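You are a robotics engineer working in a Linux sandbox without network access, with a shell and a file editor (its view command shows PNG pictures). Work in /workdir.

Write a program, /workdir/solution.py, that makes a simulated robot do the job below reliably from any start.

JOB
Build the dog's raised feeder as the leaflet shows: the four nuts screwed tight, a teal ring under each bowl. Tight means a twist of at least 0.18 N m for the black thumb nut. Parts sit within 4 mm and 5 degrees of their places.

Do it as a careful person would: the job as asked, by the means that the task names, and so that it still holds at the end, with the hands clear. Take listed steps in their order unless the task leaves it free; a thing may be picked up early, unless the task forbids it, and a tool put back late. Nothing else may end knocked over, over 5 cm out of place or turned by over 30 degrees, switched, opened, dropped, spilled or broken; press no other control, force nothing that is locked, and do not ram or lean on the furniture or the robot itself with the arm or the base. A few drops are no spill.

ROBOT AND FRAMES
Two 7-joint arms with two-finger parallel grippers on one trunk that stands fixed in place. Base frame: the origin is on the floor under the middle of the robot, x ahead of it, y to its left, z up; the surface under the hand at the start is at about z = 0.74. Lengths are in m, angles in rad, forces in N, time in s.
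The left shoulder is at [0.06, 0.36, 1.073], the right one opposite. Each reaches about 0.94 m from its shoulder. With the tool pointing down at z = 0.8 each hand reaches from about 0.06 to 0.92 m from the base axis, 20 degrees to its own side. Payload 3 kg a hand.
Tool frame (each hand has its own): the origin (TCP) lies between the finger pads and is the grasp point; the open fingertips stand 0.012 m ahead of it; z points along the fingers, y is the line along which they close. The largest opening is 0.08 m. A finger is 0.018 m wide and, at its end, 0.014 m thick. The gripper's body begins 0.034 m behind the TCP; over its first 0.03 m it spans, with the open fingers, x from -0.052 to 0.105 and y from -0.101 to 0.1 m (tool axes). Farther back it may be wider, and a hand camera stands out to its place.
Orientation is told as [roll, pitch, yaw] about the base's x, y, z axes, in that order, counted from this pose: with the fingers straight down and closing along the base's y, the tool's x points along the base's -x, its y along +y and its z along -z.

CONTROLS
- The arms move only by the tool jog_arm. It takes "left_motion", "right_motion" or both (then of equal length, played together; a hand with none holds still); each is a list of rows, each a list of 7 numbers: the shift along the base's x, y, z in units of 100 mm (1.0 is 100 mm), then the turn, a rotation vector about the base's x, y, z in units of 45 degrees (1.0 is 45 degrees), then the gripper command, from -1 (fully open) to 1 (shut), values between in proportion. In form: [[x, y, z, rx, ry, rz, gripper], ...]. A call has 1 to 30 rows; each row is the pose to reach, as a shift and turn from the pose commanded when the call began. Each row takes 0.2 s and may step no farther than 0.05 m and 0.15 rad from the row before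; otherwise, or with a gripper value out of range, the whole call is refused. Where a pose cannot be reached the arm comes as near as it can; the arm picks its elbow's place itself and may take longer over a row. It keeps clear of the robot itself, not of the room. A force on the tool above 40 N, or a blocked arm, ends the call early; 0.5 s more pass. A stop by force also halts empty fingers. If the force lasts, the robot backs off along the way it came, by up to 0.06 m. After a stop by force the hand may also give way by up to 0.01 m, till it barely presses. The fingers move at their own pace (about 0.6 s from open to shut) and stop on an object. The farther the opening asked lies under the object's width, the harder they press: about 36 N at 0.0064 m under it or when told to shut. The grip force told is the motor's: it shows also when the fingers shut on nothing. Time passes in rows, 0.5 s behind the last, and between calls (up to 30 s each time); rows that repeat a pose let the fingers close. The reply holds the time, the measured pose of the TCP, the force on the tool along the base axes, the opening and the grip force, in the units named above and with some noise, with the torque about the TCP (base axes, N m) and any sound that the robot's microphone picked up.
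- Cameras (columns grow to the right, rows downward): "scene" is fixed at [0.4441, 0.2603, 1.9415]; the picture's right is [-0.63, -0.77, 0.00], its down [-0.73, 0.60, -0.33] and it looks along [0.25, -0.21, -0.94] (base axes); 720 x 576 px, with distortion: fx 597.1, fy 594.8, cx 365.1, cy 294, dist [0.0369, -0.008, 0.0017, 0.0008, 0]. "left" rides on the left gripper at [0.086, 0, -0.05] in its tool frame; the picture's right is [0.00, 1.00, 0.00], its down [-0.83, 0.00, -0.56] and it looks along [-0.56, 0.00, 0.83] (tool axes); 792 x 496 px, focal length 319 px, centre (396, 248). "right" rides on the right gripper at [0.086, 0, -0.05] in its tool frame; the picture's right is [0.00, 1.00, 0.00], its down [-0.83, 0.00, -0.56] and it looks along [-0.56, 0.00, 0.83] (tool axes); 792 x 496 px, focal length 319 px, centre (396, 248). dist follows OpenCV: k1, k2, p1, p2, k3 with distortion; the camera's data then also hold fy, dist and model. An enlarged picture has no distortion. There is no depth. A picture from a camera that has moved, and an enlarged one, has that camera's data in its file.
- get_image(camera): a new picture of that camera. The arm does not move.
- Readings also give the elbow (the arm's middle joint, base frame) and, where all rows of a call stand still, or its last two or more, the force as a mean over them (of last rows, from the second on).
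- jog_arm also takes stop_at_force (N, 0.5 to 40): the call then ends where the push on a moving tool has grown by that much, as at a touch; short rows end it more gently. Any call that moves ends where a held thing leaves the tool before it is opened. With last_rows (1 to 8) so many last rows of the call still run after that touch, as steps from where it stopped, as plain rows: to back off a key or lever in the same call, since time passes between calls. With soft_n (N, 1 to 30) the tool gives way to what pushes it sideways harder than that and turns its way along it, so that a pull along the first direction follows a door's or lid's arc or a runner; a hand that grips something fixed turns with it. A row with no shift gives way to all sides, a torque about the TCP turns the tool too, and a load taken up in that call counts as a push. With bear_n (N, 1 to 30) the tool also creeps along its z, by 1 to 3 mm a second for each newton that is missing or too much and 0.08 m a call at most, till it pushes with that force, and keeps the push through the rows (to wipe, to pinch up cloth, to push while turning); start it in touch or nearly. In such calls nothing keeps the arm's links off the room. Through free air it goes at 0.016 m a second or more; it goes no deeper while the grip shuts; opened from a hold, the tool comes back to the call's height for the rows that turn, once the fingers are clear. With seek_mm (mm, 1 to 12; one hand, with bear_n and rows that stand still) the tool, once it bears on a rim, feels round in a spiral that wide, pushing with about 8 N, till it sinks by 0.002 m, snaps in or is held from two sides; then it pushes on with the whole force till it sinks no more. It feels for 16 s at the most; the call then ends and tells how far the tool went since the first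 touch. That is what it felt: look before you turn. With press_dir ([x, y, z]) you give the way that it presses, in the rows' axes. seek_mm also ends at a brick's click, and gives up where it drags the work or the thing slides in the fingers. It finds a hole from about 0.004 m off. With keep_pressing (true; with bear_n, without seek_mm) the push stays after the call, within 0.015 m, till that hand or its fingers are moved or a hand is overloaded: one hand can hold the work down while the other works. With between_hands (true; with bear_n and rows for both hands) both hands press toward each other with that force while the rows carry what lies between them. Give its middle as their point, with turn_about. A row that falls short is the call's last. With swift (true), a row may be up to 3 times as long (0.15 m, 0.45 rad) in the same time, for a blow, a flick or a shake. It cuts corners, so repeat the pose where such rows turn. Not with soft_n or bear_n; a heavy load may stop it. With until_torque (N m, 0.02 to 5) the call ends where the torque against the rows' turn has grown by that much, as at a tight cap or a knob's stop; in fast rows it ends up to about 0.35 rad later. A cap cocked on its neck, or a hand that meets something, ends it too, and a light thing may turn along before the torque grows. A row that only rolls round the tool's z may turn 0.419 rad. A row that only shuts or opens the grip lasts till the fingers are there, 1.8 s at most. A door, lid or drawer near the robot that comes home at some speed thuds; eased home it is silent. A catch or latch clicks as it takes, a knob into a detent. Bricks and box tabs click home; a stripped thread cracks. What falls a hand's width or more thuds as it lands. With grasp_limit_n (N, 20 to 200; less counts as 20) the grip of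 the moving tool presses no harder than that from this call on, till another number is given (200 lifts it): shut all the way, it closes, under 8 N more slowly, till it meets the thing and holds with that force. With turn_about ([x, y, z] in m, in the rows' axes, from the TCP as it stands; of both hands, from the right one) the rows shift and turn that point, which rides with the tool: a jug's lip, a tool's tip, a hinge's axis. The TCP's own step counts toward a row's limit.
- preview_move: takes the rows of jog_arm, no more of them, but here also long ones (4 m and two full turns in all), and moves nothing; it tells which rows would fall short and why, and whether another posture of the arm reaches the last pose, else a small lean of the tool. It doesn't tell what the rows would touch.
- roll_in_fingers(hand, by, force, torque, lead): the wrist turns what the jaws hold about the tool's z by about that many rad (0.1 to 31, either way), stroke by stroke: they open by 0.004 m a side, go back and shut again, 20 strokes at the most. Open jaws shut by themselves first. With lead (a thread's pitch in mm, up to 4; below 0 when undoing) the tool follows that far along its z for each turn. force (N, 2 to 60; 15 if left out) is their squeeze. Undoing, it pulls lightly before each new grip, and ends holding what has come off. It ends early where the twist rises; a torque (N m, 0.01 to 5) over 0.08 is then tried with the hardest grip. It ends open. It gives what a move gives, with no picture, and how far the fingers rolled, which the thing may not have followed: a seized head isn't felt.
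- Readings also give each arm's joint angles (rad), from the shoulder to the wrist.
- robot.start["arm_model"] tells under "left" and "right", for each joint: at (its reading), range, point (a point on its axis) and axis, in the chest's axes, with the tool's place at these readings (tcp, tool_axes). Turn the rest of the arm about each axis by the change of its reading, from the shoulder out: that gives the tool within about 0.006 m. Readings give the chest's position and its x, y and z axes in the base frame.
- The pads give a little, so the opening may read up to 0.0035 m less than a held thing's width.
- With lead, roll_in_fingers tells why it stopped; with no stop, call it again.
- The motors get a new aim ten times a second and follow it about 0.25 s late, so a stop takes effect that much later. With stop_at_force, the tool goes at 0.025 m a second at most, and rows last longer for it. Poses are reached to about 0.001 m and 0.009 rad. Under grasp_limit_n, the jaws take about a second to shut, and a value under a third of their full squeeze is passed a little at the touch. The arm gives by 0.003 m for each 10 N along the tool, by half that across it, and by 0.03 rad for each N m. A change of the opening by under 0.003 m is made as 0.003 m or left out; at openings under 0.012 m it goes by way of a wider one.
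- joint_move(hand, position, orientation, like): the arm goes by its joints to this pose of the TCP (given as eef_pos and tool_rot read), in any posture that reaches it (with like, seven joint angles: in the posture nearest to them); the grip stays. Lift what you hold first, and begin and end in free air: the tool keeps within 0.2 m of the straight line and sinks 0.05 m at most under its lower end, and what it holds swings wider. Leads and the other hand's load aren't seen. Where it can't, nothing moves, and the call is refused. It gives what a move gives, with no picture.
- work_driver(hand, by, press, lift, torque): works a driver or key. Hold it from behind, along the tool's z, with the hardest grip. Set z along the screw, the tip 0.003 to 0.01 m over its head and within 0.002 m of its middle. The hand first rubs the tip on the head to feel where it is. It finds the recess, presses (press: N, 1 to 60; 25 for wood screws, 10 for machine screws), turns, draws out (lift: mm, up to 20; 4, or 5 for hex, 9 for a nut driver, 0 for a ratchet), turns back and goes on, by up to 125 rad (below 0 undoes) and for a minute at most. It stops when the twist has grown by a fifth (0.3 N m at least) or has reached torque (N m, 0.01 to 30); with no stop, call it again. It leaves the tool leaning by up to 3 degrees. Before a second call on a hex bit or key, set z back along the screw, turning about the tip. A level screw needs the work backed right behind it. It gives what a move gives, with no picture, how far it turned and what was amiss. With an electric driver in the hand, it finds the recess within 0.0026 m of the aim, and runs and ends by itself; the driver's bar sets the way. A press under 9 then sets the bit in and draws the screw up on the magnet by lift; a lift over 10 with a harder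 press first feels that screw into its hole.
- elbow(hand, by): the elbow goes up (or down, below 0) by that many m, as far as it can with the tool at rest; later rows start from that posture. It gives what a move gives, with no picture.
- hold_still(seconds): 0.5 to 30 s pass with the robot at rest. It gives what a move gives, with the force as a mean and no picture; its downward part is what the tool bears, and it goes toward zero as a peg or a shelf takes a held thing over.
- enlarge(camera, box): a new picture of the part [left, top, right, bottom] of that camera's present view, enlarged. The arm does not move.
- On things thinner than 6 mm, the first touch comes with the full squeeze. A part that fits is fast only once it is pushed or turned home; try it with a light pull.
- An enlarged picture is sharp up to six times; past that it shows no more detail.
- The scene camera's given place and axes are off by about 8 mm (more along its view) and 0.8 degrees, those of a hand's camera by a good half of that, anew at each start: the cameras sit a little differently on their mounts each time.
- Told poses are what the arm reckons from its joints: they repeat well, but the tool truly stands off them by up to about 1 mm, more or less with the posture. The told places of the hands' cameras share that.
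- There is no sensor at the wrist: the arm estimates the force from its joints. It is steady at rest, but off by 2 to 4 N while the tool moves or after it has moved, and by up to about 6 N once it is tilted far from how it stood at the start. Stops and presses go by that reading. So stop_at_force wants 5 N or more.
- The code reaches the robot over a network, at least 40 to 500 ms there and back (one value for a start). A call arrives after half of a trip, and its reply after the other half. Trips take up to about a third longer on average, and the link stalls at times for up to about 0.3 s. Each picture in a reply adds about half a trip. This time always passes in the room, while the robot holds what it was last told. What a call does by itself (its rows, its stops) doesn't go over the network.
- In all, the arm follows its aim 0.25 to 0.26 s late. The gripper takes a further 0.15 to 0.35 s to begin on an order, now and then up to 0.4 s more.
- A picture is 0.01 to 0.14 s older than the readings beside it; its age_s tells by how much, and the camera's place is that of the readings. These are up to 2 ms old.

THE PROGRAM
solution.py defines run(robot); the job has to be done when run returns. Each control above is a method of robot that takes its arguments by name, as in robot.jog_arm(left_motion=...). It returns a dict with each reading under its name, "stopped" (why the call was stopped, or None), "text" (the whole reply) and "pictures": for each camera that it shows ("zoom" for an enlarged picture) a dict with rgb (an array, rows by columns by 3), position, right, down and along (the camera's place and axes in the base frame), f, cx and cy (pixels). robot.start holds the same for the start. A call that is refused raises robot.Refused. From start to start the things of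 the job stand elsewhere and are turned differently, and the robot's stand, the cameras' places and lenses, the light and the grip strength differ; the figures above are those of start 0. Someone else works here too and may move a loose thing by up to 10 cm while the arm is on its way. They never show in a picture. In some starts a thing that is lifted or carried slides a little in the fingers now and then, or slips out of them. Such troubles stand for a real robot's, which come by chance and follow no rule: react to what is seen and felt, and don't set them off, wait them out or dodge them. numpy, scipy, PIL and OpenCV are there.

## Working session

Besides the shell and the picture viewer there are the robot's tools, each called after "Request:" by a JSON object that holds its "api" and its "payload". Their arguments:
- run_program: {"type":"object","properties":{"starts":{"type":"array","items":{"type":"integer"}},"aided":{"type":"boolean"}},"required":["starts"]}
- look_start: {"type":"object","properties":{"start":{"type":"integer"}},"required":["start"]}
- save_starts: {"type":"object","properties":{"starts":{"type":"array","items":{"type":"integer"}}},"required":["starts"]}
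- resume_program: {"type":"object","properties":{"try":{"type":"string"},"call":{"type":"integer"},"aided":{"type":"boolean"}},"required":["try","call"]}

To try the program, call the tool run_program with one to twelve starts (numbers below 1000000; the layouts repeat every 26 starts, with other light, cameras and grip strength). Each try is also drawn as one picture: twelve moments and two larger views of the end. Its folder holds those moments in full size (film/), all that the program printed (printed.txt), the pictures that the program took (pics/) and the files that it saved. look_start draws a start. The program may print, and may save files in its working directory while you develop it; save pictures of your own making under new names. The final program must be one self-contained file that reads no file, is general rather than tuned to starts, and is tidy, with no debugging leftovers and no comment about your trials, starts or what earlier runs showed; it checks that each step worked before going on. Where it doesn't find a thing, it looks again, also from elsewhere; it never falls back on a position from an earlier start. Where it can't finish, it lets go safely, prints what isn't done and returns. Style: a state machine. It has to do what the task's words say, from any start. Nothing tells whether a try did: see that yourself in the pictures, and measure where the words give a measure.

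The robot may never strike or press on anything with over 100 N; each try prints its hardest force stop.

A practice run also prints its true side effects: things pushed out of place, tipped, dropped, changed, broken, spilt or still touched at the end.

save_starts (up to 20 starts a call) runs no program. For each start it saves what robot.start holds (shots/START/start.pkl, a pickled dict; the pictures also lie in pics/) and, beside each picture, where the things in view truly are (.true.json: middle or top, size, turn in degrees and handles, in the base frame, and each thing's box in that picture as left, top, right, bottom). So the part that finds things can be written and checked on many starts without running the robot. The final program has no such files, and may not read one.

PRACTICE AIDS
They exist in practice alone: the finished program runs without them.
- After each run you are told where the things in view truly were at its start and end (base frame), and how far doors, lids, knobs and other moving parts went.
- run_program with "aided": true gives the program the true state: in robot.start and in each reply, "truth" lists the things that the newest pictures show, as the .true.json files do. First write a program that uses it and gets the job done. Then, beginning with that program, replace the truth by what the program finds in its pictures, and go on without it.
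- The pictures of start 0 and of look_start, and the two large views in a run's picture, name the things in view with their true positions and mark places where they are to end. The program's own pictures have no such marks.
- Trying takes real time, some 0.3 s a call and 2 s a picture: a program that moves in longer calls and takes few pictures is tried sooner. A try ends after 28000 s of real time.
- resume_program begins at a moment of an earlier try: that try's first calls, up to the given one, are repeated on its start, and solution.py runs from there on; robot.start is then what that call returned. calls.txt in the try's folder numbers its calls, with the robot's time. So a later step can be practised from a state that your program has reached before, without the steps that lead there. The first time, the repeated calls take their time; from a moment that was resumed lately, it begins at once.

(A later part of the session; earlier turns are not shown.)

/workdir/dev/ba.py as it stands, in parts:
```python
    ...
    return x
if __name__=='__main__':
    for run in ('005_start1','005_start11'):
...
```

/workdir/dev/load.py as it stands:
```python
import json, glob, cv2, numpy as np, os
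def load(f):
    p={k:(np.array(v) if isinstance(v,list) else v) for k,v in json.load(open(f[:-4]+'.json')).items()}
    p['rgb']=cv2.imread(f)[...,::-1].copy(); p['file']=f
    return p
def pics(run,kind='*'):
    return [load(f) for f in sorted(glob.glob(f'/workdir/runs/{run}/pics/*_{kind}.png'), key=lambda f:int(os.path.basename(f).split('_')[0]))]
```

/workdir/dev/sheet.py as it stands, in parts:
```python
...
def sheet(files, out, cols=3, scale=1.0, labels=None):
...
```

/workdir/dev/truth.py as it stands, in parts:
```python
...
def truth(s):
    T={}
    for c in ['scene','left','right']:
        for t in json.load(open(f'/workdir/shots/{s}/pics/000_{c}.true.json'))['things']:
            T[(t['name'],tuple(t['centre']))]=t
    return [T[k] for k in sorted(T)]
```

```bash
cd /workdir/dev; cat > fing.py <<'E'
from load import *
from ba import axes
from scipy.spatial.transform import Rotation as Rot
from scipy.optimize import least_squares
import pickle
S,C=0.5632,0.8263
NOM=np.array([[0,1,0],[-C,0,-S],[-S,0,C]],float).T; U,_,V=np.linalg.svd(NOM); NOM=U@V
POS=np.array([0.086,0,-0.05])
BA={(1,'left'):[-1.26,0.33,8.72,-0.082,0.278,-0.28],(1,'right'):[7.46,1.92,-10.05,0.161,0.012,-0.353],
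    (11,'left'):[-2.33,-0.54,-6.42,0.087,-0.09,0.02],(11,'right'):[4.06,0.22,2.53,-0.163,-0.167,-0.041]}
BA={k:np.r_[np.array(v[:3])/1e3,np.radians(v[3:])] for k,v in BA.items()}
def cam(x): return POS+NOM@x[:3], NOM@Rot.from_rotvec(x[3:]).as_matrix()
def proj(p,x,P):
    c,A=cam(x); d=(P-c)@A
    return d[...,:2]/d[...,2:]*p['f']+[p['cx']-.5,p['cy']-.5]
def back(p,x,uv,ax,val):
    c,A=cam(x); r=A@[(uv[0]+.5-p['cx'])/p['f'],(uv[1]+.5-p['cy'])/p['f'],1]
    return c+r*(val-c[ax])/r[ax]
data=[]
for s in (1,11):
    Z=pics(f'006_start{s}','zoom')[:12]
    for k,p in enumerate(Z):
        data.append(dict(key=(s,'left' if k<6 else 'right'),w=(0.08,0.0501,0.02)[k%6//2],side=(-1,1)[k%2],p=p))
X=0.0088
cl={1:dict(A=(166,5),B=(326,5),C=(394,6),C2=(416,26),D=(551,237),E=(461,235),F=(446,238),G=(573,238),H=(336,384),I=(763,496),J=(792,417),K=(445,496),L=(209,373),M=(339,377)),
   -1:dict(A=(645,3),B=(490,3),C=(420,5),C2=(398,20),D=(268,233),E=(355,232),F=(375,235),G=(245,235),H=(478,381),I=(70,496),J=(0,417),K=(378,496),L=(606,372),M=(474,376))}
pts={}
for side in (-1,1):
    d=data[(side+1)//2]
    for n,uv in cl[side].items():
        P=back(d['p'],BA[d['key']],uv,0,-X if n in 'HKLM' else X); P[1]=P[1]*side-0.04; pts[side,n]=P
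if __name__=='__main__':
    for n in cl[1]: print(n,np.round(pts[-1,n]*1e3,1),np.round(pts[1,n]*1e3,1))
    lines=[('B','E'),('C2','D'),('F','H'),('F','I'),('G','J'),('H','K'),('A','C'),('L','M'),('F','G')]
    keys=list(BA)
    L0=np.array([[[pts[s,a],pts[s,b]] for a,b in lines] for s in(-1,1)])
    def unpack(v): return v[:24].reshape(4,6), L0+v[24:].reshape(L0.shape)
    t=np.linspace(0.12,0.88,14)
    def seg(Ls,d,side):
        L=Ls[(side+1)//2].copy(); L[...,1]=(L[...,1]+d['w']/2)*side
        return L[:,:1]+(L[:,1:]-L[:,:1])*t[None,:,None]
    v=np.r_[np.concatenate([BA[k] for k in keys]),np.zeros(L0.size)]
    for rng in (22,14,8,4,3,3):
        xs,Ls=unpack(v); obs=[]
        for d in data:
            img=cv2.GaussianBlur(d['p']['rgb'].astype(np.float32),(0,0),1.0)
            uv=proj(d['p'],xs[keys.index(d['key'])],seg(Ls,d,d['side']))
            tg=uv[:,-1]-uv[:,0]; tg/=np.linalg.norm(tg,axis=1)[:,None]; n=np.stack([-tg[:,1],tg[:,0]],1)
            s_=np.arange(-rng,rng+.01,0.5)
            prof=0
            for o in(-4,-2,0,2,4):
                q=(uv[:,:,None]+tg[:,None,None]*o+n[:,None,None]*s_[None,None,:,None]).reshape(-1,len(s_),2).astype(np.float32)
                prof=prof+cv2.remap(img,q[...,0],q[...,1],cv2.INTER_CUBIC,borderMode=cv2.BORDER_REPLICATE)/5
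            g=np.linalg.norm(np.gradient(prof,axis=1),axis=2); k=(g*np.exp(-(s_/rng)**2))[:,1:-1].argmax(1)+1; i=np.arange(len(k))
            a,b_,c=g[i,k-1],g[i,k],g[i,k+1]; off=(s_[k]+np.clip(0.25*(a-c)/(a-2*b_+c-1e-9),-.5,.5)).reshape(uv.shape[:2])
            ok=(b_.reshape(off.shape)>1.0)&(uv[...,0]>5)&(uv[...,0]<787)&(uv[...,1]>5)&(uv[...,1]<491)
            obs.append((uv+n[:,None]*off[...,None],n,ok))
        def res(v,full=False):
            xs,Ls=unpack(v); r=[]
            for d,(q,n,ok) in zip(data,obs):
                e=((proj(d['p'],xs[keys.index(d['key'])],seg(Ls,d,d['side']))-q)*n[:,None]).sum(2)
                r.append(np.where(ok,e,np.nan) if full else e[ok])
            if full: return np.array(r)
            return np.r_[np.concatenate(r),((xs-[BA[k] for k in keys])/[1e-3,1e-3,2e-3,2e-3,2e-3,2e-3]).ravel()*.3,v[24:]/1e-3*.3]
        v=least_squares(res,v,loss='cauchy',f_scale=max(rng/6,0.5),x_scale=1e-3,max_nfev=15).x
    xs,Ls=unpack(v); r=res(v,True)
    for k,x in zip(keys,xs): print(k,np.round(x[:3]*1e3,2),np.round(np.degrees(x[3:]),3),' diff to BA',np.round((x-BA[k])[:3]*1e3,2),np.round(np.degrees((x-BA[k])[3:]),3))
    for j,l in enumerate(lines): print(l,np.round(Ls[0,j].ravel()*1e3,2),np.round(Ls[1,j].ravel()*1e3,2),'mad %.2f'%np.nanmedian(abs(r[:,j])),int(np.isfinite(r[:,j]).sum()))
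    pickle.dump((xs,Ls,lines),open('fing.pkl','wb'))
E
python3 fing.py
```

```text
A [ 8.8 -1.7  9.8] [ 8.8 -1.8  9.9]
B [8.8 8.5 9.7] [8.8 8.8 9.9]
C [ 8.8 13.   9.6] [ 8.8 13.3  9.9]
C2 [ 8.8 13.8  8.4] [ 8.8 14.   8.4]
D [ 8.8 13.8 -5.4] [ 8.8 14.1 -5.4]
E [ 8.8  9.  -5.3] [ 8.8  9.1 -5.2]
F [ 8.8  7.8 -5.5] [ 8.8  8.1 -5.4]
G [ 8.8 15.  -5.5] [ 8.8 15.3 -5.4]
H [-8.8  7.6 -5.5] [-8.8  7.9 -5.6]
I [  8.8  15.6 -17.9] [  8.8  16.5 -17.8]
J [  8.8  21.6 -14.6] [  8.8  20.7 -14.4]
K [ -8.8  10.6 -11.8] [ -8.8  11.4 -11.7]
L [-8.8 -0.3 -5. ] [-8.8 -0.  -4.9]
M [-8.8  8.  -5.3] [-8.8  8.3 -5.2]
(1, 'left') [-1.21 -0.2   8.4 ] [-0.257  0.33  -0.292]  diff to BA [ 0.05 -0.53 -0.32] [-0.175  0.052 -0.012]
(1, 'right') [ 7.22  2.14 -9.81] [ 0.336  0.135 -0.32 ]  diff to BA [-0.24  0.22  0.24] [0.175 0.123 0.033]
(11, 'left') [-2.19 -0.88 -5.78] [-0.081  0.025  0.071]  diff to BA [ 0.14 -0.34  0.64] [-0.168  0.115  0.051]
(11, 'right') [4.28 1.01 2.47] [ 0.029 -0.059 -0.058]  diff to BA [ 0.22  0.79 -0.06] [ 0.192  0.108 -0.017]
('B', 'E') [ 8.62  9.28  9.79  8.51  9.32 -5.24] [  8.78   9.67   9.6    8.82   9.49 -30.09] mad 0.36 192
('C2', 'D') [ 8.66 14.03  8.28  8.62 14.25 -5.51] [ 8.92 14.44  8.71  8.9  14.53 -4.85] mad 0.48 270
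('F', 'H') [ 8.73  7.82 -5.52 -8.86  7.84 -5.46] [ 8.68  8.2  -5.54 -8.68  8.2  -5.68] mad 0.28 336
('F', 'I') [  9.09   7.74  -5.68   9.67  15.28 -18.08] [  8.89 -10.58  24.28  10.16  14.57 -16.98] mad 0.29 203
('G', 'J') [  8.69  15.45  -5.22   9.46  21.01 -14.77] [ 8.68 14.04 -4.2   7.67 10.03  1.68] mad 0.26 178
('H', 'K') [ -9.29   7.84  -5.42  -9.76  11.28 -11.4 ] [ -8.98   8.35  -5.83  -9.37  11.74 -11.8 ] mad 0.25 335
('A', 'C') [ 9.05 -1.65 10.49  8.5  12.97  9.5 ] [ 8.92 -1.83  9.96  8.91 13.32 10.06] mad 0.55 14
('L', 'M') [-8.65 -0.33 -5.07 -8.82  7.99 -5.21] [-8.52  0.01 -5.14 -8.85  8.3  -5.2 ] mad 0.08 331
('F', 'G') [ 9.71  7.76 -6.02  8.99 14.94 -5.46] [ 9.02  8.11 -5.43  8.33 15.27 -5.17] mad 0.35 234
```

```bash
cd /workdir; ls; ls dev runs; cat dev/lib0.py
```

```text
dev
pics
runs
shots
solution.py
start0
dev:
ba.py
e1.py
e2.py
e3.py
e4.py
e5.py
e6.py
fing.pkl
fing.py
geo.py
lib0.py
load.py
s1.png
s2.png
s3.png
sheet.py
truth.py

runs:
003_start0
004_start0
005_start1
005_start11
006_start1
006_start11
007_start1
008_start1
009_start1
010_start1
import numpy as np, cv2, pickle
from scipy.spatial.transform import Rotation as Rot
R0=np.diag([-1.,1,-1])
def rv(v): return Rot.from_rotvec(v).as_matrix()
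def Rz(a): return rv([0,0,a])
def Ry(a): return rv([0,a,0])
def tool(yaw=0,tilt=0):
    "yaw about vertical, tilt>0: fingers point forward"
    return Rz(yaw)@Ry(-tilt)@R0
D=np.radians
class Bot:
    def __init__(s,robot):
        s.r=robot; s.st=dict(robot.start); s.g={h:1-2*robot.start[h+'_width']/0.08 for h in('left','right')}; s.log=[]
        for h in s.g: s.g[h]=float(np.clip(s.g[h],-1,1))
    def up(s,r):
        s.st.update(r); return r
    def pose(s,h):
        return np.array(s.st[h+'_eef_pos']), Rot.from_euler('xyz',s.st[h+'_tool_rot']).as_matrix()@R0
    def move(s,h,p=None,R=None,g=None,step=0.04,rstep=0.12,hold=0,**kw):
        p0,Ra=s.pose(h)
        p=p0 if p is None else np.array(p,float); R=Ra if R is None else R
        if g is not None: s.g[h]=g
        d=p-p0; w=Rot.from_matrix(R@Ra.T).as_rotvec()
        n=max(1,int(np.ceil(max(np.linalg.norm(d)/step,np.linalg.norm(w)/rstep))))
        k0=0
        while k0<n:
            m=min(30-hold,n-k0)
            rows=[[*(d*k/n*10),*(w*k/n/(np.pi/4)),s.g[h]] for k in range(1,m+1)]
            k0+=m
            if k0==n: rows+=[rows[-1]]*hold
            r=s.up(s.r.jog_arm(**{h+'_motion':[[float(x) for x in row] for row in rows]},**kw))
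            if r['stopped']: print('stopped',r['stopped']); break
        return r
    def show(s,h,tag=''):
        st=s.st
        print(tag,'t',st['clock'],h,st[h+'_eef_pos'],st[h+'_tool_rot'],'F',st[h+'_contact_force'],'T',st[h+'_torque'][2],'w',st[h+'_width'],st[h+'_gripper_force'],*(('q',np.round(st[h+'_joint angles'],1)) if 'q' in tag else ()))
        std=('clock','left_','right_','chest',"left joints allow","right joints allow")
        for l in st['text'].split('\n'):
            if not l.startswith(std): print('     |',l)
    def pic(s,h):
        return s.r.get_image(camera=h)['pictures'][h]
    def cam(s,h):
        p,R=s.pose(h)
        return dict(position=p+R@[0.086,0,-0.05],right=R@[0,1,0],down=R@[-0.8263,0,-0.5632],along=R@[-0.5632,0,0.8263],f=318.7,cx=396,cy=248)
    def zoom(s,h,P,mag=6):
        c=s.cam(h); u,v=proj(c,P)
        w,hh=792/mag/2,496/mag/2
        u=np.clip(u,w,792-w); v=np.clip(v,hh,496-hh)
        return s.r.enlarge(camera=h,box=[int(u-w),int(v-hh),int(u-w)+int(2*w),int(v-hh)+int(2*hh)])['pictures']['zoom']
    def things(s,name):
        return [t for t in s.st['truth'] if t['name']==name]
def proj(c,P):
    d=np.asarray(P,float)-c['position']; z=d@c['along']
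    return np.stack([c['cx']+c['f']*(d@c['right'])/z,c['cy']+c['f']*(d@c['down'])/z],-1)
def view_pose(P,dist,R):
    "TCP position that puts P on the camera's axis at dist"
    return np.array(P)-R@np.array([-0.5632,0,0.8263])*dist-R@np.array([0.086,0,-0.05])
def near(b,name,p):
    return min(b.things(name),key=lambda t:np.linalg.norm(np.array(t['centre'])-p))
def tt(b,name,p):
    t=near(b,name,p); print('   ',name,t['centre'],'yaw',t['yaw'],'tilt',t['tilt']); return np.array(t['centre'])
```

```bash
cd /workdir; cat dev/fing.py; cat dev/geo.py; cat dev/load.py; cat dev/truth.py; cat dev/sheet.py
```

```text
from load import *
from ba import axes
from scipy.spatial.transform import Rotation as Rot
from scipy.optimize import least_squares
import pickle
S,C=0.5632,0.8263
NOM=np.array([[0,1,0],[-C,0,-S],[-S,0,C]],float).T; U,_,V=np.linalg.svd(NOM); NOM=U@V
POS=np.array([0.086,0,-0.05])
BA={(1,'left'):[-1.26,0.33,8.72,-0.082,0.278,-0.28],(1,'right'):[7.46,1.92,-10.05,0.161,0.012,-0.353],
    (11,'left'):[-2.33,-0.54,-6.42,0.087,-0.09,0.02],(11,'right'):[4.06,0.22,2.53,-0.163,-0.167,-0.041]}
BA={k:np.r_[np.array(v[:3])/1e3,np.radians(v[3:])] for k,v in BA.items()}
def cam(x): return POS+NOM@x[:3], NOM@Rot.from_rotvec(x[3:]).as_matrix()
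def proj(p,x,P):
    c,A=cam(x); d=(P-c)@A
    return d[...,:2]/d[...,2:]*p['f']+[p['cx']-.5,p['cy']-.5]
def back(p,x,uv,ax,val):
    c,A=cam(x); r=A@[(uv[0]+.5-p['cx'])/p['f'],(uv[1]+.5-p['cy'])/p['f'],1]
    return c+r*(val-c[ax])/r[ax]
data=[]
for s in (1,11):
    Z=pics(f'006_start{s}','zoom')[:12]
    for k,p in enumerate(Z):
        data.append(dict(key=(s,'left' if k<6 else 'right'),w=(0.08,0.0501,0.02)[k%6//2],side=(-1,1)[k%2],p=p))
X=0.0088
cl={1:dict(A=(166,5),B=(326,5),C=(394,6),C2=(416,26),D=(551,237),E=(461,235),F=(446,238),G=(573,238),H=(336,384),I=(763,496),J=(792,417),K=(445,496),L=(209,373),M=(339,377)),
   -1:dict(A=(645,3),B=(490,3),C=(420,5),C2=(398,20),D=(268,233),E=(355,232),F=(375,235),G=(245,235),H=(478,381),I=(70,496),J=(0,417),K=(378,496),L=(606,372),M=(474,376))}
pts={}
for side in (-1,1):
    d=data[(side+1)//2]
    for n,uv in cl[side].items():
        P=back(d['p'],BA[d['key']],uv,0,-X if n in 'HKLM' else X); P[1]=P[1]*side-0.04; pts[side,n]=P
if __name__=='__main__':
    for n in cl[1]: print(n,np.round(pts[-1,n]*1e3,1),np.round(pts[1,n]*1e3,1))
    lines=[('B','E'),('C2','D'),('F','H'),('F','I'),('G','J'),('H','K'),('A','C'),('L','M'),('F','G')]
    keys=list(BA)
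    L0=np.array([[[pts[s,a],pts[s,b]] for a,b in lines] for s in(-1,1)])
    def unpack(v): return v[:24].reshape(4,6), L0+v[24:].reshape(L0.shape)
    t=np.linspace(0.12,0.88,14)
    def seg(Ls,d,side):
        L=Ls[(side+1)//2].copy(); L[...,1]=(L[...,1]+d['w']/2)*side
        return L[:,:1]+(L[:,1:]-L[:,:1])*t[None,:,None]
    v=np.r_[np.concatenate([BA[k] for k in keys]),np.zeros(L0.size)]
    for rng in (22,14,8,4,3,3):
        xs,Ls=unpack(v); obs=[]
        for d in data:
            img=cv2.GaussianBlur(d['p']['rgb'].astype(np.float32),(0,0),1.0)
            uv=proj(d['p'],xs[keys.index(d['key'])],seg(Ls,d,d['side']))
            tg=uv[:,-1]-uv[:,0]; tg/=np.linalg.norm(tg,axis=1)[:,None]; n=np.stack([-tg[:,1],tg[:,0]],1)
            s_=np.arange(-rng,rng+.01,0.5)
            prof=0
            for o in(-4,-2,0,2,4):
                q=(uv[:,:,None]+tg[:,None,None]*o+n[:,None,None]*s_[None,None,:,None]).reshape(-1,len(s_),2).astype(np.float32)
                prof=prof+cv2.remap(img,q[...,0],q[...,1],cv2.INTER_CUBIC,borderMode=cv2.BORDER_REPLICATE)/5
            g=np.linalg.norm(np.gradient(prof,axis=1),axis=2); k=(g*np.exp(-(s_/rng)**2))[:,1:-1].argmax(1)+1; i=np.arange(len(k))
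            a,b_,c=g[i,k-1],g[i,k],g[i,k+1]; off=(s_[k]+np.clip(0.25*(a-c)/(a-2*b_+c-1e-9),-.5,.5)).reshape(uv.shape[:2])
            ok=(b_.reshape(off.shape)>1.0)&(uv[...,0]>5)&(uv[...,0]<787)&(uv[...,1]>5)&(uv[...,1]<491)
            obs.append((uv+n[:,None]*off[...,None],n,ok))
        def res(v,full=False):
            xs,Ls=unpack(v); r=[]
            for d,(q,n,ok) in zip(data,obs):
                e=((proj(d['p'],xs[keys.index(d['key'])],seg(Ls,d,d['side']))-q)*n[:,None]).sum(2)
                r.append(np.where(ok,e,np.nan) if full else e[ok])
            if full: return np.array(r)
            return np.r_[np.concatenate(r),((xs-[BA[k] for k in keys])/[1e-3,1e-3,2e-3,2e-3,2e-3,2e-3]).ravel()*.3,v[24:]/1e-3*.3]
        v=least_squares(res,v,loss='cauchy',f_scale=max(rng/6,0.5),x_scale=1e-3,max_nfev=15).x
    xs,Ls=unpack(v); r=res(v,True)
    for k,x in zip(keys,xs): print(k,np.round(x[:3]*1e3,2),np.round(np.degrees(x[3:]),3),' diff to BA',np.round((x-BA[k])[:3]*1e3,2),np.round(np.degrees((x-BA[k])[3:]),3))
    for j,l in enumerate(lines): print(l,np.round(Ls[0,j].ravel()*1e3,2),np.round(Ls[1,j].ravel()*1e3,2),'mad %.2f'%np.nanmedian(abs(r[:,j])),int(np.isfinite(r[:,j]).sum()))
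    pickle.dump((xs,Ls,lines),open('fing.pkl','wb'))
from ba import *
def corr(p,x):
    A=axes(p); B=A@Rot.from_rotvec(x[3:6]).as_matrix()
    return dict(p,position=p['position']+A@x[:3],right=B[:,0],down=B[:,1],along=B[:,2],cx=p['cx']-0.5,cy=p['cy']-0.5)
def proj(c,P):
    d=np.asarray(P,float)-c['position']; z=d@c['along']
    return np.stack([c['cx']+c['f']*(d@c['right'])/z,c['cy']+c['f']*(d@c['down'])/z],-1)
def samp(c,img,P):
    uv=proj(c,P).astype(np.float32); return cv2.remap(img,uv[...,0],uv[...,1],cv2.INTER_LINEAR)
def circ(c,cen,r,rng=0.003,ang=None):
    img=c['rgb'].astype(np.float32)
    cen=np.array(cen,float)
    for it in range(3):
        a=np.linspace(0,2*np.pi,72,endpoint=False) if ang is None else ang
        t=np.linspace(-rng,rng,61); e=np.c_[np.cos(a),np.sin(a),0*a]
        v=samp(c,img,cen+e[:,None]*(r+t)[None,:,None]); v=cv2.GaussianBlur(v,(9,1),2)
        g=np.linalg.norm(np.gradient(v,axis=1),axis=2); k=g.argmax(1); pts=(cen+e*(r+t[k])[:,None])[:,:2]
        s=least_squares(lambda x:np.linalg.norm(pts-x[:2],axis=1)-x[2],[*cen[:2],r],loss='cauchy',f_scale=2e-4,x_scale=1e-3).x
        cen[:2]=s[:2]; r=s[2]
    return np.round(s*1e3,2)
if __name__=='__main__':
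    x=np.r_[np.array([-2.33,-0.54,-6.42])/1e3,np.radians([0.087,-0.09,0.02])]
    P=[corr(p,x) for p in pics('005_start11','left')[1:]]
    c=P[1]
    for sx in(-1,1):
        for sy in (-1,1): print('hole',circ(c,(0.763+sx*0.16,0.483+sy*0.07,0.772),0.005))
        print('big',circ(c,(0.763+sx*0.078,0.483,0.772),0.063,0.004))
    print('leg',circ(c,(0.799,0.345,0.818),0.014),circ(c,(0.799,0.345,0.818),0.005,0.002))
    print('nut',circ(c,(0.586,0.252,0.76),0.013),circ(c,(0.586,0.252,0.76),0.004,0.002))
    x=np.r_[np.array([4.06,0.22,2.53])/1e3,np.radians([-0.163,-0.167,-0.041])]
    Q=[corr(p,x) for p in pics('005_start11','right')[1:]]
    c=Q[1]
    print('ring',circ(c,(0.667,-0.197,0.763),0.07),circ(c,(0.667,-0.197,0.763),0.059))
    print('bowl',circ(c,(0.843,-0.18,0.797),0.068),circ(c,(0.843,-0.18,0.797),0.057))
    # base top plane height: compare two rectified views
    for z in np.arange(0.754,0.7625,0.001):
        X,Y=np.meshgrid(np.arange(0.70,0.83,0.0005),np.arange(0.0,0.2,0.0005),indexing='ij')
        W=np.stack([X,Y,X*0+z],-1); im=[]
        for c in (P[0],P[9],P[10]):
            g=samp(c,c['rgb'].astype(np.float32).mean(2),W); g=cv2.GaussianBlur(g,(0,0),1)-cv2.GaussianBlur(g,(0,0),8); im.append(g/g.std())
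        print(round(z,3),(im[0]*im[1]).mean().round(3),(im[0]*im[2]).mean().round(3))
import json, glob, cv2, numpy as np, os
def load(f):
    p={k:(np.array(v) if isinstance(v,list) else v) for k,v in json.load(open(f[:-4]+'.json')).items()}
    p['rgb']=cv2.imread(f)[...,::-1].copy(); p['file']=f
    return p
def pics(run,kind='*'):
    return [load(f) for f in sorted(glob.glob(f'/workdir/runs/{run}/pics/*_{kind}.png'), key=lambda f:int(os.path.basename(f).split('_')[0]))]
import json
def truth(s):
    T={}
    for c in ['scene','left','right']:
        for t in json.load(open(f'/workdir/shots/{s}/pics/000_{c}.true.json'))['things']:
            T[(t['name'],tuple(t['centre']))]=t
    return [T[k] for k in sorted(T)]
import sys, cv2, numpy as np
def sheet(files, out, cols=3, scale=1.0, labels=None):
    ims=[cv2.imread(f) if isinstance(f,str) else f for f in files]
    h=max(i.shape[0] for i in ims); w=max(i.shape[1] for i in ims)
    rows=(len(ims)+cols-1)//cols
    S=np.zeros((rows*h,cols*w,3),np.uint8)
    for k,i in enumerate(ims):
        S[k//cols*h:k//cols*h+i.shape[0],k%cols*w:k%cols*w+i.shape[1]]=i
        lab = labels[k] if labels else (files[k] if isinstance(files[k],str) else str(k))
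        cv2.putText(S,lab[-40:],(k%cols*w+5,k//cols*h+20),0,0.6,(0,255,255),2)
    if scale!=1: S=cv2.resize(S,None,fx=scale,fy=scale,interpolation=cv2.INTER_AREA)
    cv2.imwrite(out,S)
if __name__=='__main__':
    sheet(sys.argv[4:],sys.argv[1],int(sys.argv[2]),float(sys.argv[3]))
```

View /workdir/start0/pics/000_scene.png

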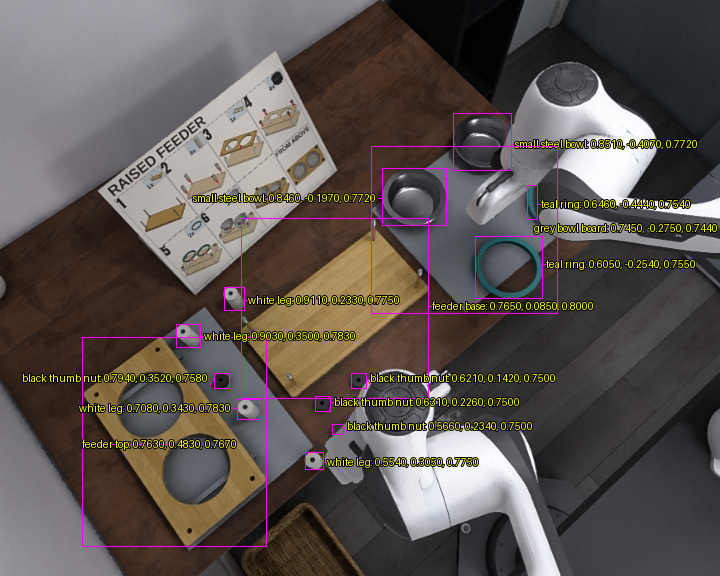

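View /workdir/start0/pics/000_left.png

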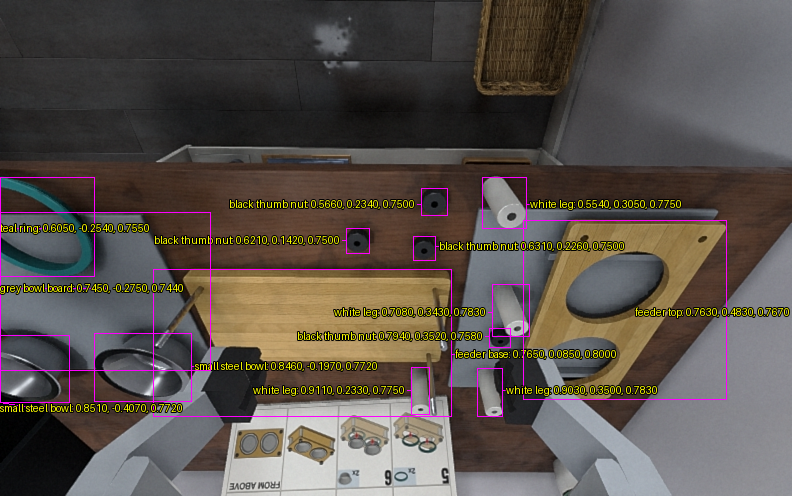

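```bash
cd /workdir/dev; python3 -c "
from truth import *
import numpy as np
for s in range(26):
    T=truth(s)
    b=[t for t in T if t['name'].startswith('base') or 'base' in t['name']]
    print(s, ' | '.join('%s %.3f %.3f %.3f%s'%(t['name'][:7],*t['centre'],(' T%d'%t['tilt'] if t.get('tilt',0)>2 else '')) for t in T if any(k in t['name'] for k in ('leg','nut','base'))))
print(set(t['name'] for t in truth(0)))
print(truth(0)[0])
"
```

```text
0 black t 0.566 0.234 0.750 | black t 0.621 0.142 0.750 | black t 0.631 0.226 0.750 | black t 0.794 0.352 0.758 | feeder  0.765 0.085 0.800 | white l 0.554 0.305 0.775 | white l 0.708 0.343 0.783 | white l 0.903 0.350 0.783 | white l 0.911 0.233 0.775
1 black t 0.556 0.090 0.750 | black t 0.593 0.347 0.758 | black t 0.608 0.177 0.750 | black t 0.622 0.249 0.750 | feeder  0.765 0.085 0.800 | white l 0.740 0.353 0.783 | white l 0.813 0.350 0.783 | white l 0.858 0.315 0.783 | white l 0.903 0.350 0.783
2 black t 0.605 0.006 0.750 | black t 0.609 0.066 0.750 | black t 0.643 0.300 0.758 | black t 0.709 0.305 0.758 | feeder  0.765 0.035 0.800 | white l 0.589 0.118 0.775 | white l 0.596 0.304 0.783 | white l 0.621 0.184 0.775 | white l 0.903 0.300 0.783
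3 black t 0.568 0.310 0.750 | black t 0.576 0.258 0.750 | black t 0.631 0.306 0.750 | black t 0.934 0.221 0.750 | feeder  0.765 0.135 0.800 | white l 0.720 0.405 0.783 | white l 0.768 0.365 0.783 | white l 0.903 0.400 0.783 | white l 0.940 0.341 0.783
4 black t 0.560 0.241 0.750 | black t 0.621 0.219 0.750 | black t 0.629 0.139 0.750 | black t 0.635 -0.021 0.750 | feeder  0.765 0.085 0.800 | white l 0.651 0.370 0.783 | white l 0.809 0.349 0.783 | white l 0.882 0.352 0.783 | white l 0.930 0.240 0.775
5 black t 0.550 0.434 0.750 | black t 0.568 0.358 0.751 T9 | black t 0.598 0.310 0.750 | black t 0.634 0.160 0.750 | feeder  0.765 0.135 0.800 | white l 0.583 0.160 0.775 | white l 0.768 0.399 0.783 | white l 0.903 0.400 0.783 | white l 0.951 0.229 0.775
6 black t 0.582 0.306 0.758 | black t 0.604 0.200 0.750 | black t 0.628 0.017 0.750 | black t 0.929 0.220 0.750 | feeder  0.765 0.085 0.800 | white l 0.587 0.256 0.775 | white l 0.610 0.112 0.775 | white l 0.626 0.368 0.783 | white l 0.901 0.361 0.783
7 black t 0.554 0.187 0.750 | black t 0.590 0.126 0.750 | black t 0.632 0.267 0.750 | black t 0.639 0.118 0.750 | feeder  0.765 0.085 0.800 | white l 0.554 0.251 0.775 | white l 0.623 0.210 0.775 | white l 0.813 0.350 0.783 | white l 0.903 0.350 0.783
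8 black t 0.590 0.161 0.750 | black t 0.607 0.246 0.750 | black t 0.634 0.074 0.750 | black t 0.928 0.244 0.750 | feeder  0.765 0.085 0.800 | white l 0.705 0.355 0.783 | white l 0.810 0.351 0.783 | white l 0.858 0.315 0.783 | white l 0.903 0.350 0.783
9 black t 0.570 0.110 0.750 | black t 0.572 0.253 0.750 | black t 0.579 0.339 0.758 | black t 0.623 0.089 0.750 | feeder  0.765 0.085 0.800 | white l 0.626 0.234 0.775 | white l 0.766 0.326 0.783 | white l 0.856 0.330 0.783 | white l 0.900 0.367 0.783
10 black t 0.586 0.099 0.750 | black t 0.604 0.365 0.758 | black t 0.629 0.172 0.750 | black t 0.672 0.369 0.758 | feeder  0.765 0.085 0.800 | white l 0.622 0.258 0.775 | white l 0.860 0.337 0.783 | white l 0.902 0.375 0.783 | white l 0.937 0.320 0.783
11 black t 0.552 0.300 0.753 T90 | black t 0.586 0.252 0.750 | black t 0.615 0.202 0.750 | black t 0.620 0.071 0.750 | feeder  0.765 0.085 0.800 | white l 0.799 0.345 0.783 | white l 0.858 0.315 0.783 | white l 0.903 0.350 0.783 | white l 0.948 0.188 0.775
12 black t 0.591 0.178 0.750 | black t 0.591 0.270 0.750 | black t 0.609 0.116 0.750 | black t 0.941 0.289 0.750 | feeder  0.765 0.185 0.800 | white l 0.589 0.437 0.783 | white l 0.622 0.333 0.775 | white l 0.722 0.457 0.783 | white l 0.881 0.452 0.783
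13 black t 0.558 0.355 0.750 | black t 0.560 0.075 0.750 | black t 0.597 0.169 0.750 | black t 0.652 0.355 0.758 | feeder  0.765 0.085 0.800 | white l 0.630 0.232 0.775 | white l 0.706 0.346 0.783 | white l 0.813 0.350 0.783 | white l 0.903 0.350 0.783
14 black t 0.607 0.317 0.750 | black t 0.659 0.163 0.750 | black t 0.693 0.350 0.758 | black t 0.751 0.359 0.758 | feeder  0.815 0.085 0.800 | white l 0.628 0.079 0.775 | white l 0.818 0.356 0.783 | white l 0.863 0.350 0.783 | white l 0.953 0.350 0.783
15 black t 0.557 0.325 0.750 | black t 0.591 0.238 0.750 | black t 0.643 0.350 0.758 | black t 0.723 0.350 0.758 | feeder  0.765 0.085 0.800 | white l 0.582 0.170 0.775 | white l 0.620 0.115 0.775 | white l 0.903 0.350 0.783 | white l 0.932 0.302 0.783
16 black t 0.557 0.381 0.750 | black t 0.572 0.106 0.750 | black t 0.626 0.193 0.750 | black t 0.642 0.124 0.750 | feeder  0.765 0.135 0.800 | white l 0.611 0.269 0.775 | white l 0.768 0.365 0.783 | white l 0.903 0.400 0.783 | white l 0.943 0.294 0.775
17 black t 0.573 0.083 0.750 | black t 0.592 0.134 0.750 | black t 0.630 0.085 0.750 | black t 0.844 0.356 0.758 | feeder  0.765 0.085 0.800 | white l 0.571 0.263 0.775 | white l 0.626 0.209 0.775 | white l 0.903 0.350 0.783 | white l 0.954 0.248 0.775
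18 black t 0.579 0.138 0.750 | black t 0.595 0.185 0.750 | black t 0.624 0.047 0.750 | black t 0.632 0.113 0.750 | feeder  0.765 0.035 0.800 | white l 0.751 0.307 0.783 | white l 0.816 0.314 0.783 | white l 0.906 0.314 0.783 | white l 0.948 0.281 0.783
19 black t 0.543 0.126 0.750 | black t 0.549 0.302 0.753 T90 | black t 0.600 0.081 0.750 | black t 0.792 0.356 0.758 | feeder  0.765 0.085 0.800 | white l 0.602 0.238 0.775 | white l 0.626 0.131 0.775 | white l 0.890 0.348 0.783 | white l 0.916 0.241 0.775
20 black t 0.593 0.443 0.758 | black t 0.605 0.240 0.750 | black t 0.668 0.468 0.758 | black t 0.925 0.256 0.750 | feeder  0.765 0.185 0.800 | white l 0.549 0.355 0.753 T90 | white l 0.600 0.326 0.775 | white l 0.900 0.455 0.783 | white l 0.944 0.308 0.775
21 black t 0.555 0.292 0.750 | black t 0.600 0.083 0.750 | black t 0.609 0.151 0.750 | black t 0.609 0.230 0.750 | feeder  0.765 0.085 0.800 | white l 0.618 0.305 0.783 | white l 0.701 0.345 0.783 | white l 0.768 0.315 0.783 | white l 0.903 0.350 0.783
22 black t 0.601 0.247 0.750 | black t 0.607 0.156 0.750 | black t 0.637 0.091 0.750 | black t 0.643 0.350 0.758 | feeder  0.765 0.085 0.800 | white l 0.740 0.349 0.783 | white l 0.813 0.350 0.783 | white l 0.915 0.360 0.783 | white l 0.933 0.301 0.783
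23 black t 0.556 0.448 0.750 | black t 0.598 0.211 0.750 | black t 0.636 0.458 0.758 | black t 0.733 0.456 0.758 | feeder  0.765 0.185 0.800 | white l 0.552 0.150 0.775 | white l 0.628 0.328 0.775 | white l 0.823 0.455 0.783 | white l 0.913 0.453 0.783
24 black t 0.563 0.099 0.750 | black t 0.614 0.211 0.750 | black t 0.618 0.076 0.750 | black t 0.626 0.359 0.758 | feeder  0.765 0.085 0.800 | white l 0.772 0.330 0.783 | white l 0.843 0.351 0.783 | white l 0.909 0.359 0.783 | white l 0.944 0.225 0.775
25 black t 0.585 0.375 0.758 | black t 0.616 0.194 0.750 | black t 0.623 0.253 0.750 | black t 0.918 0.323 0.758 | feeder  0.765 0.085 0.800 | white l 0.621 0.104 0.775 | white l 0.787 0.368 0.783 | white l 0.875 0.379 0.783 | white l 0.923 0.242 0.775
{'teal ring', 'black thumb nut', 'small steel bowl', 'feeder base', 'grey bowl board', 'white leg', 'feeder top'}
{'name': 'black thumb nut', 'centre': [0.566, 0.234, 0.75], 'size': [0.028, 0.027, 0.02], 'yaw': 178.0, 'tilt': 0, 'foot_top_z': [0.74, 0.76]}
```

```bash
cd /workdir; python3 -c "
import sys; sys.path.insert(0,'dev')
from sheet import *
fs=[cv2.imread(f'shots/{s}/pics/000_left.png')[100:480] for s in range(26)]
sheet(fs,'dev/s1.png',5,0.42,[str(s) for s in range(26)])
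"
```

```text
(no output)
```

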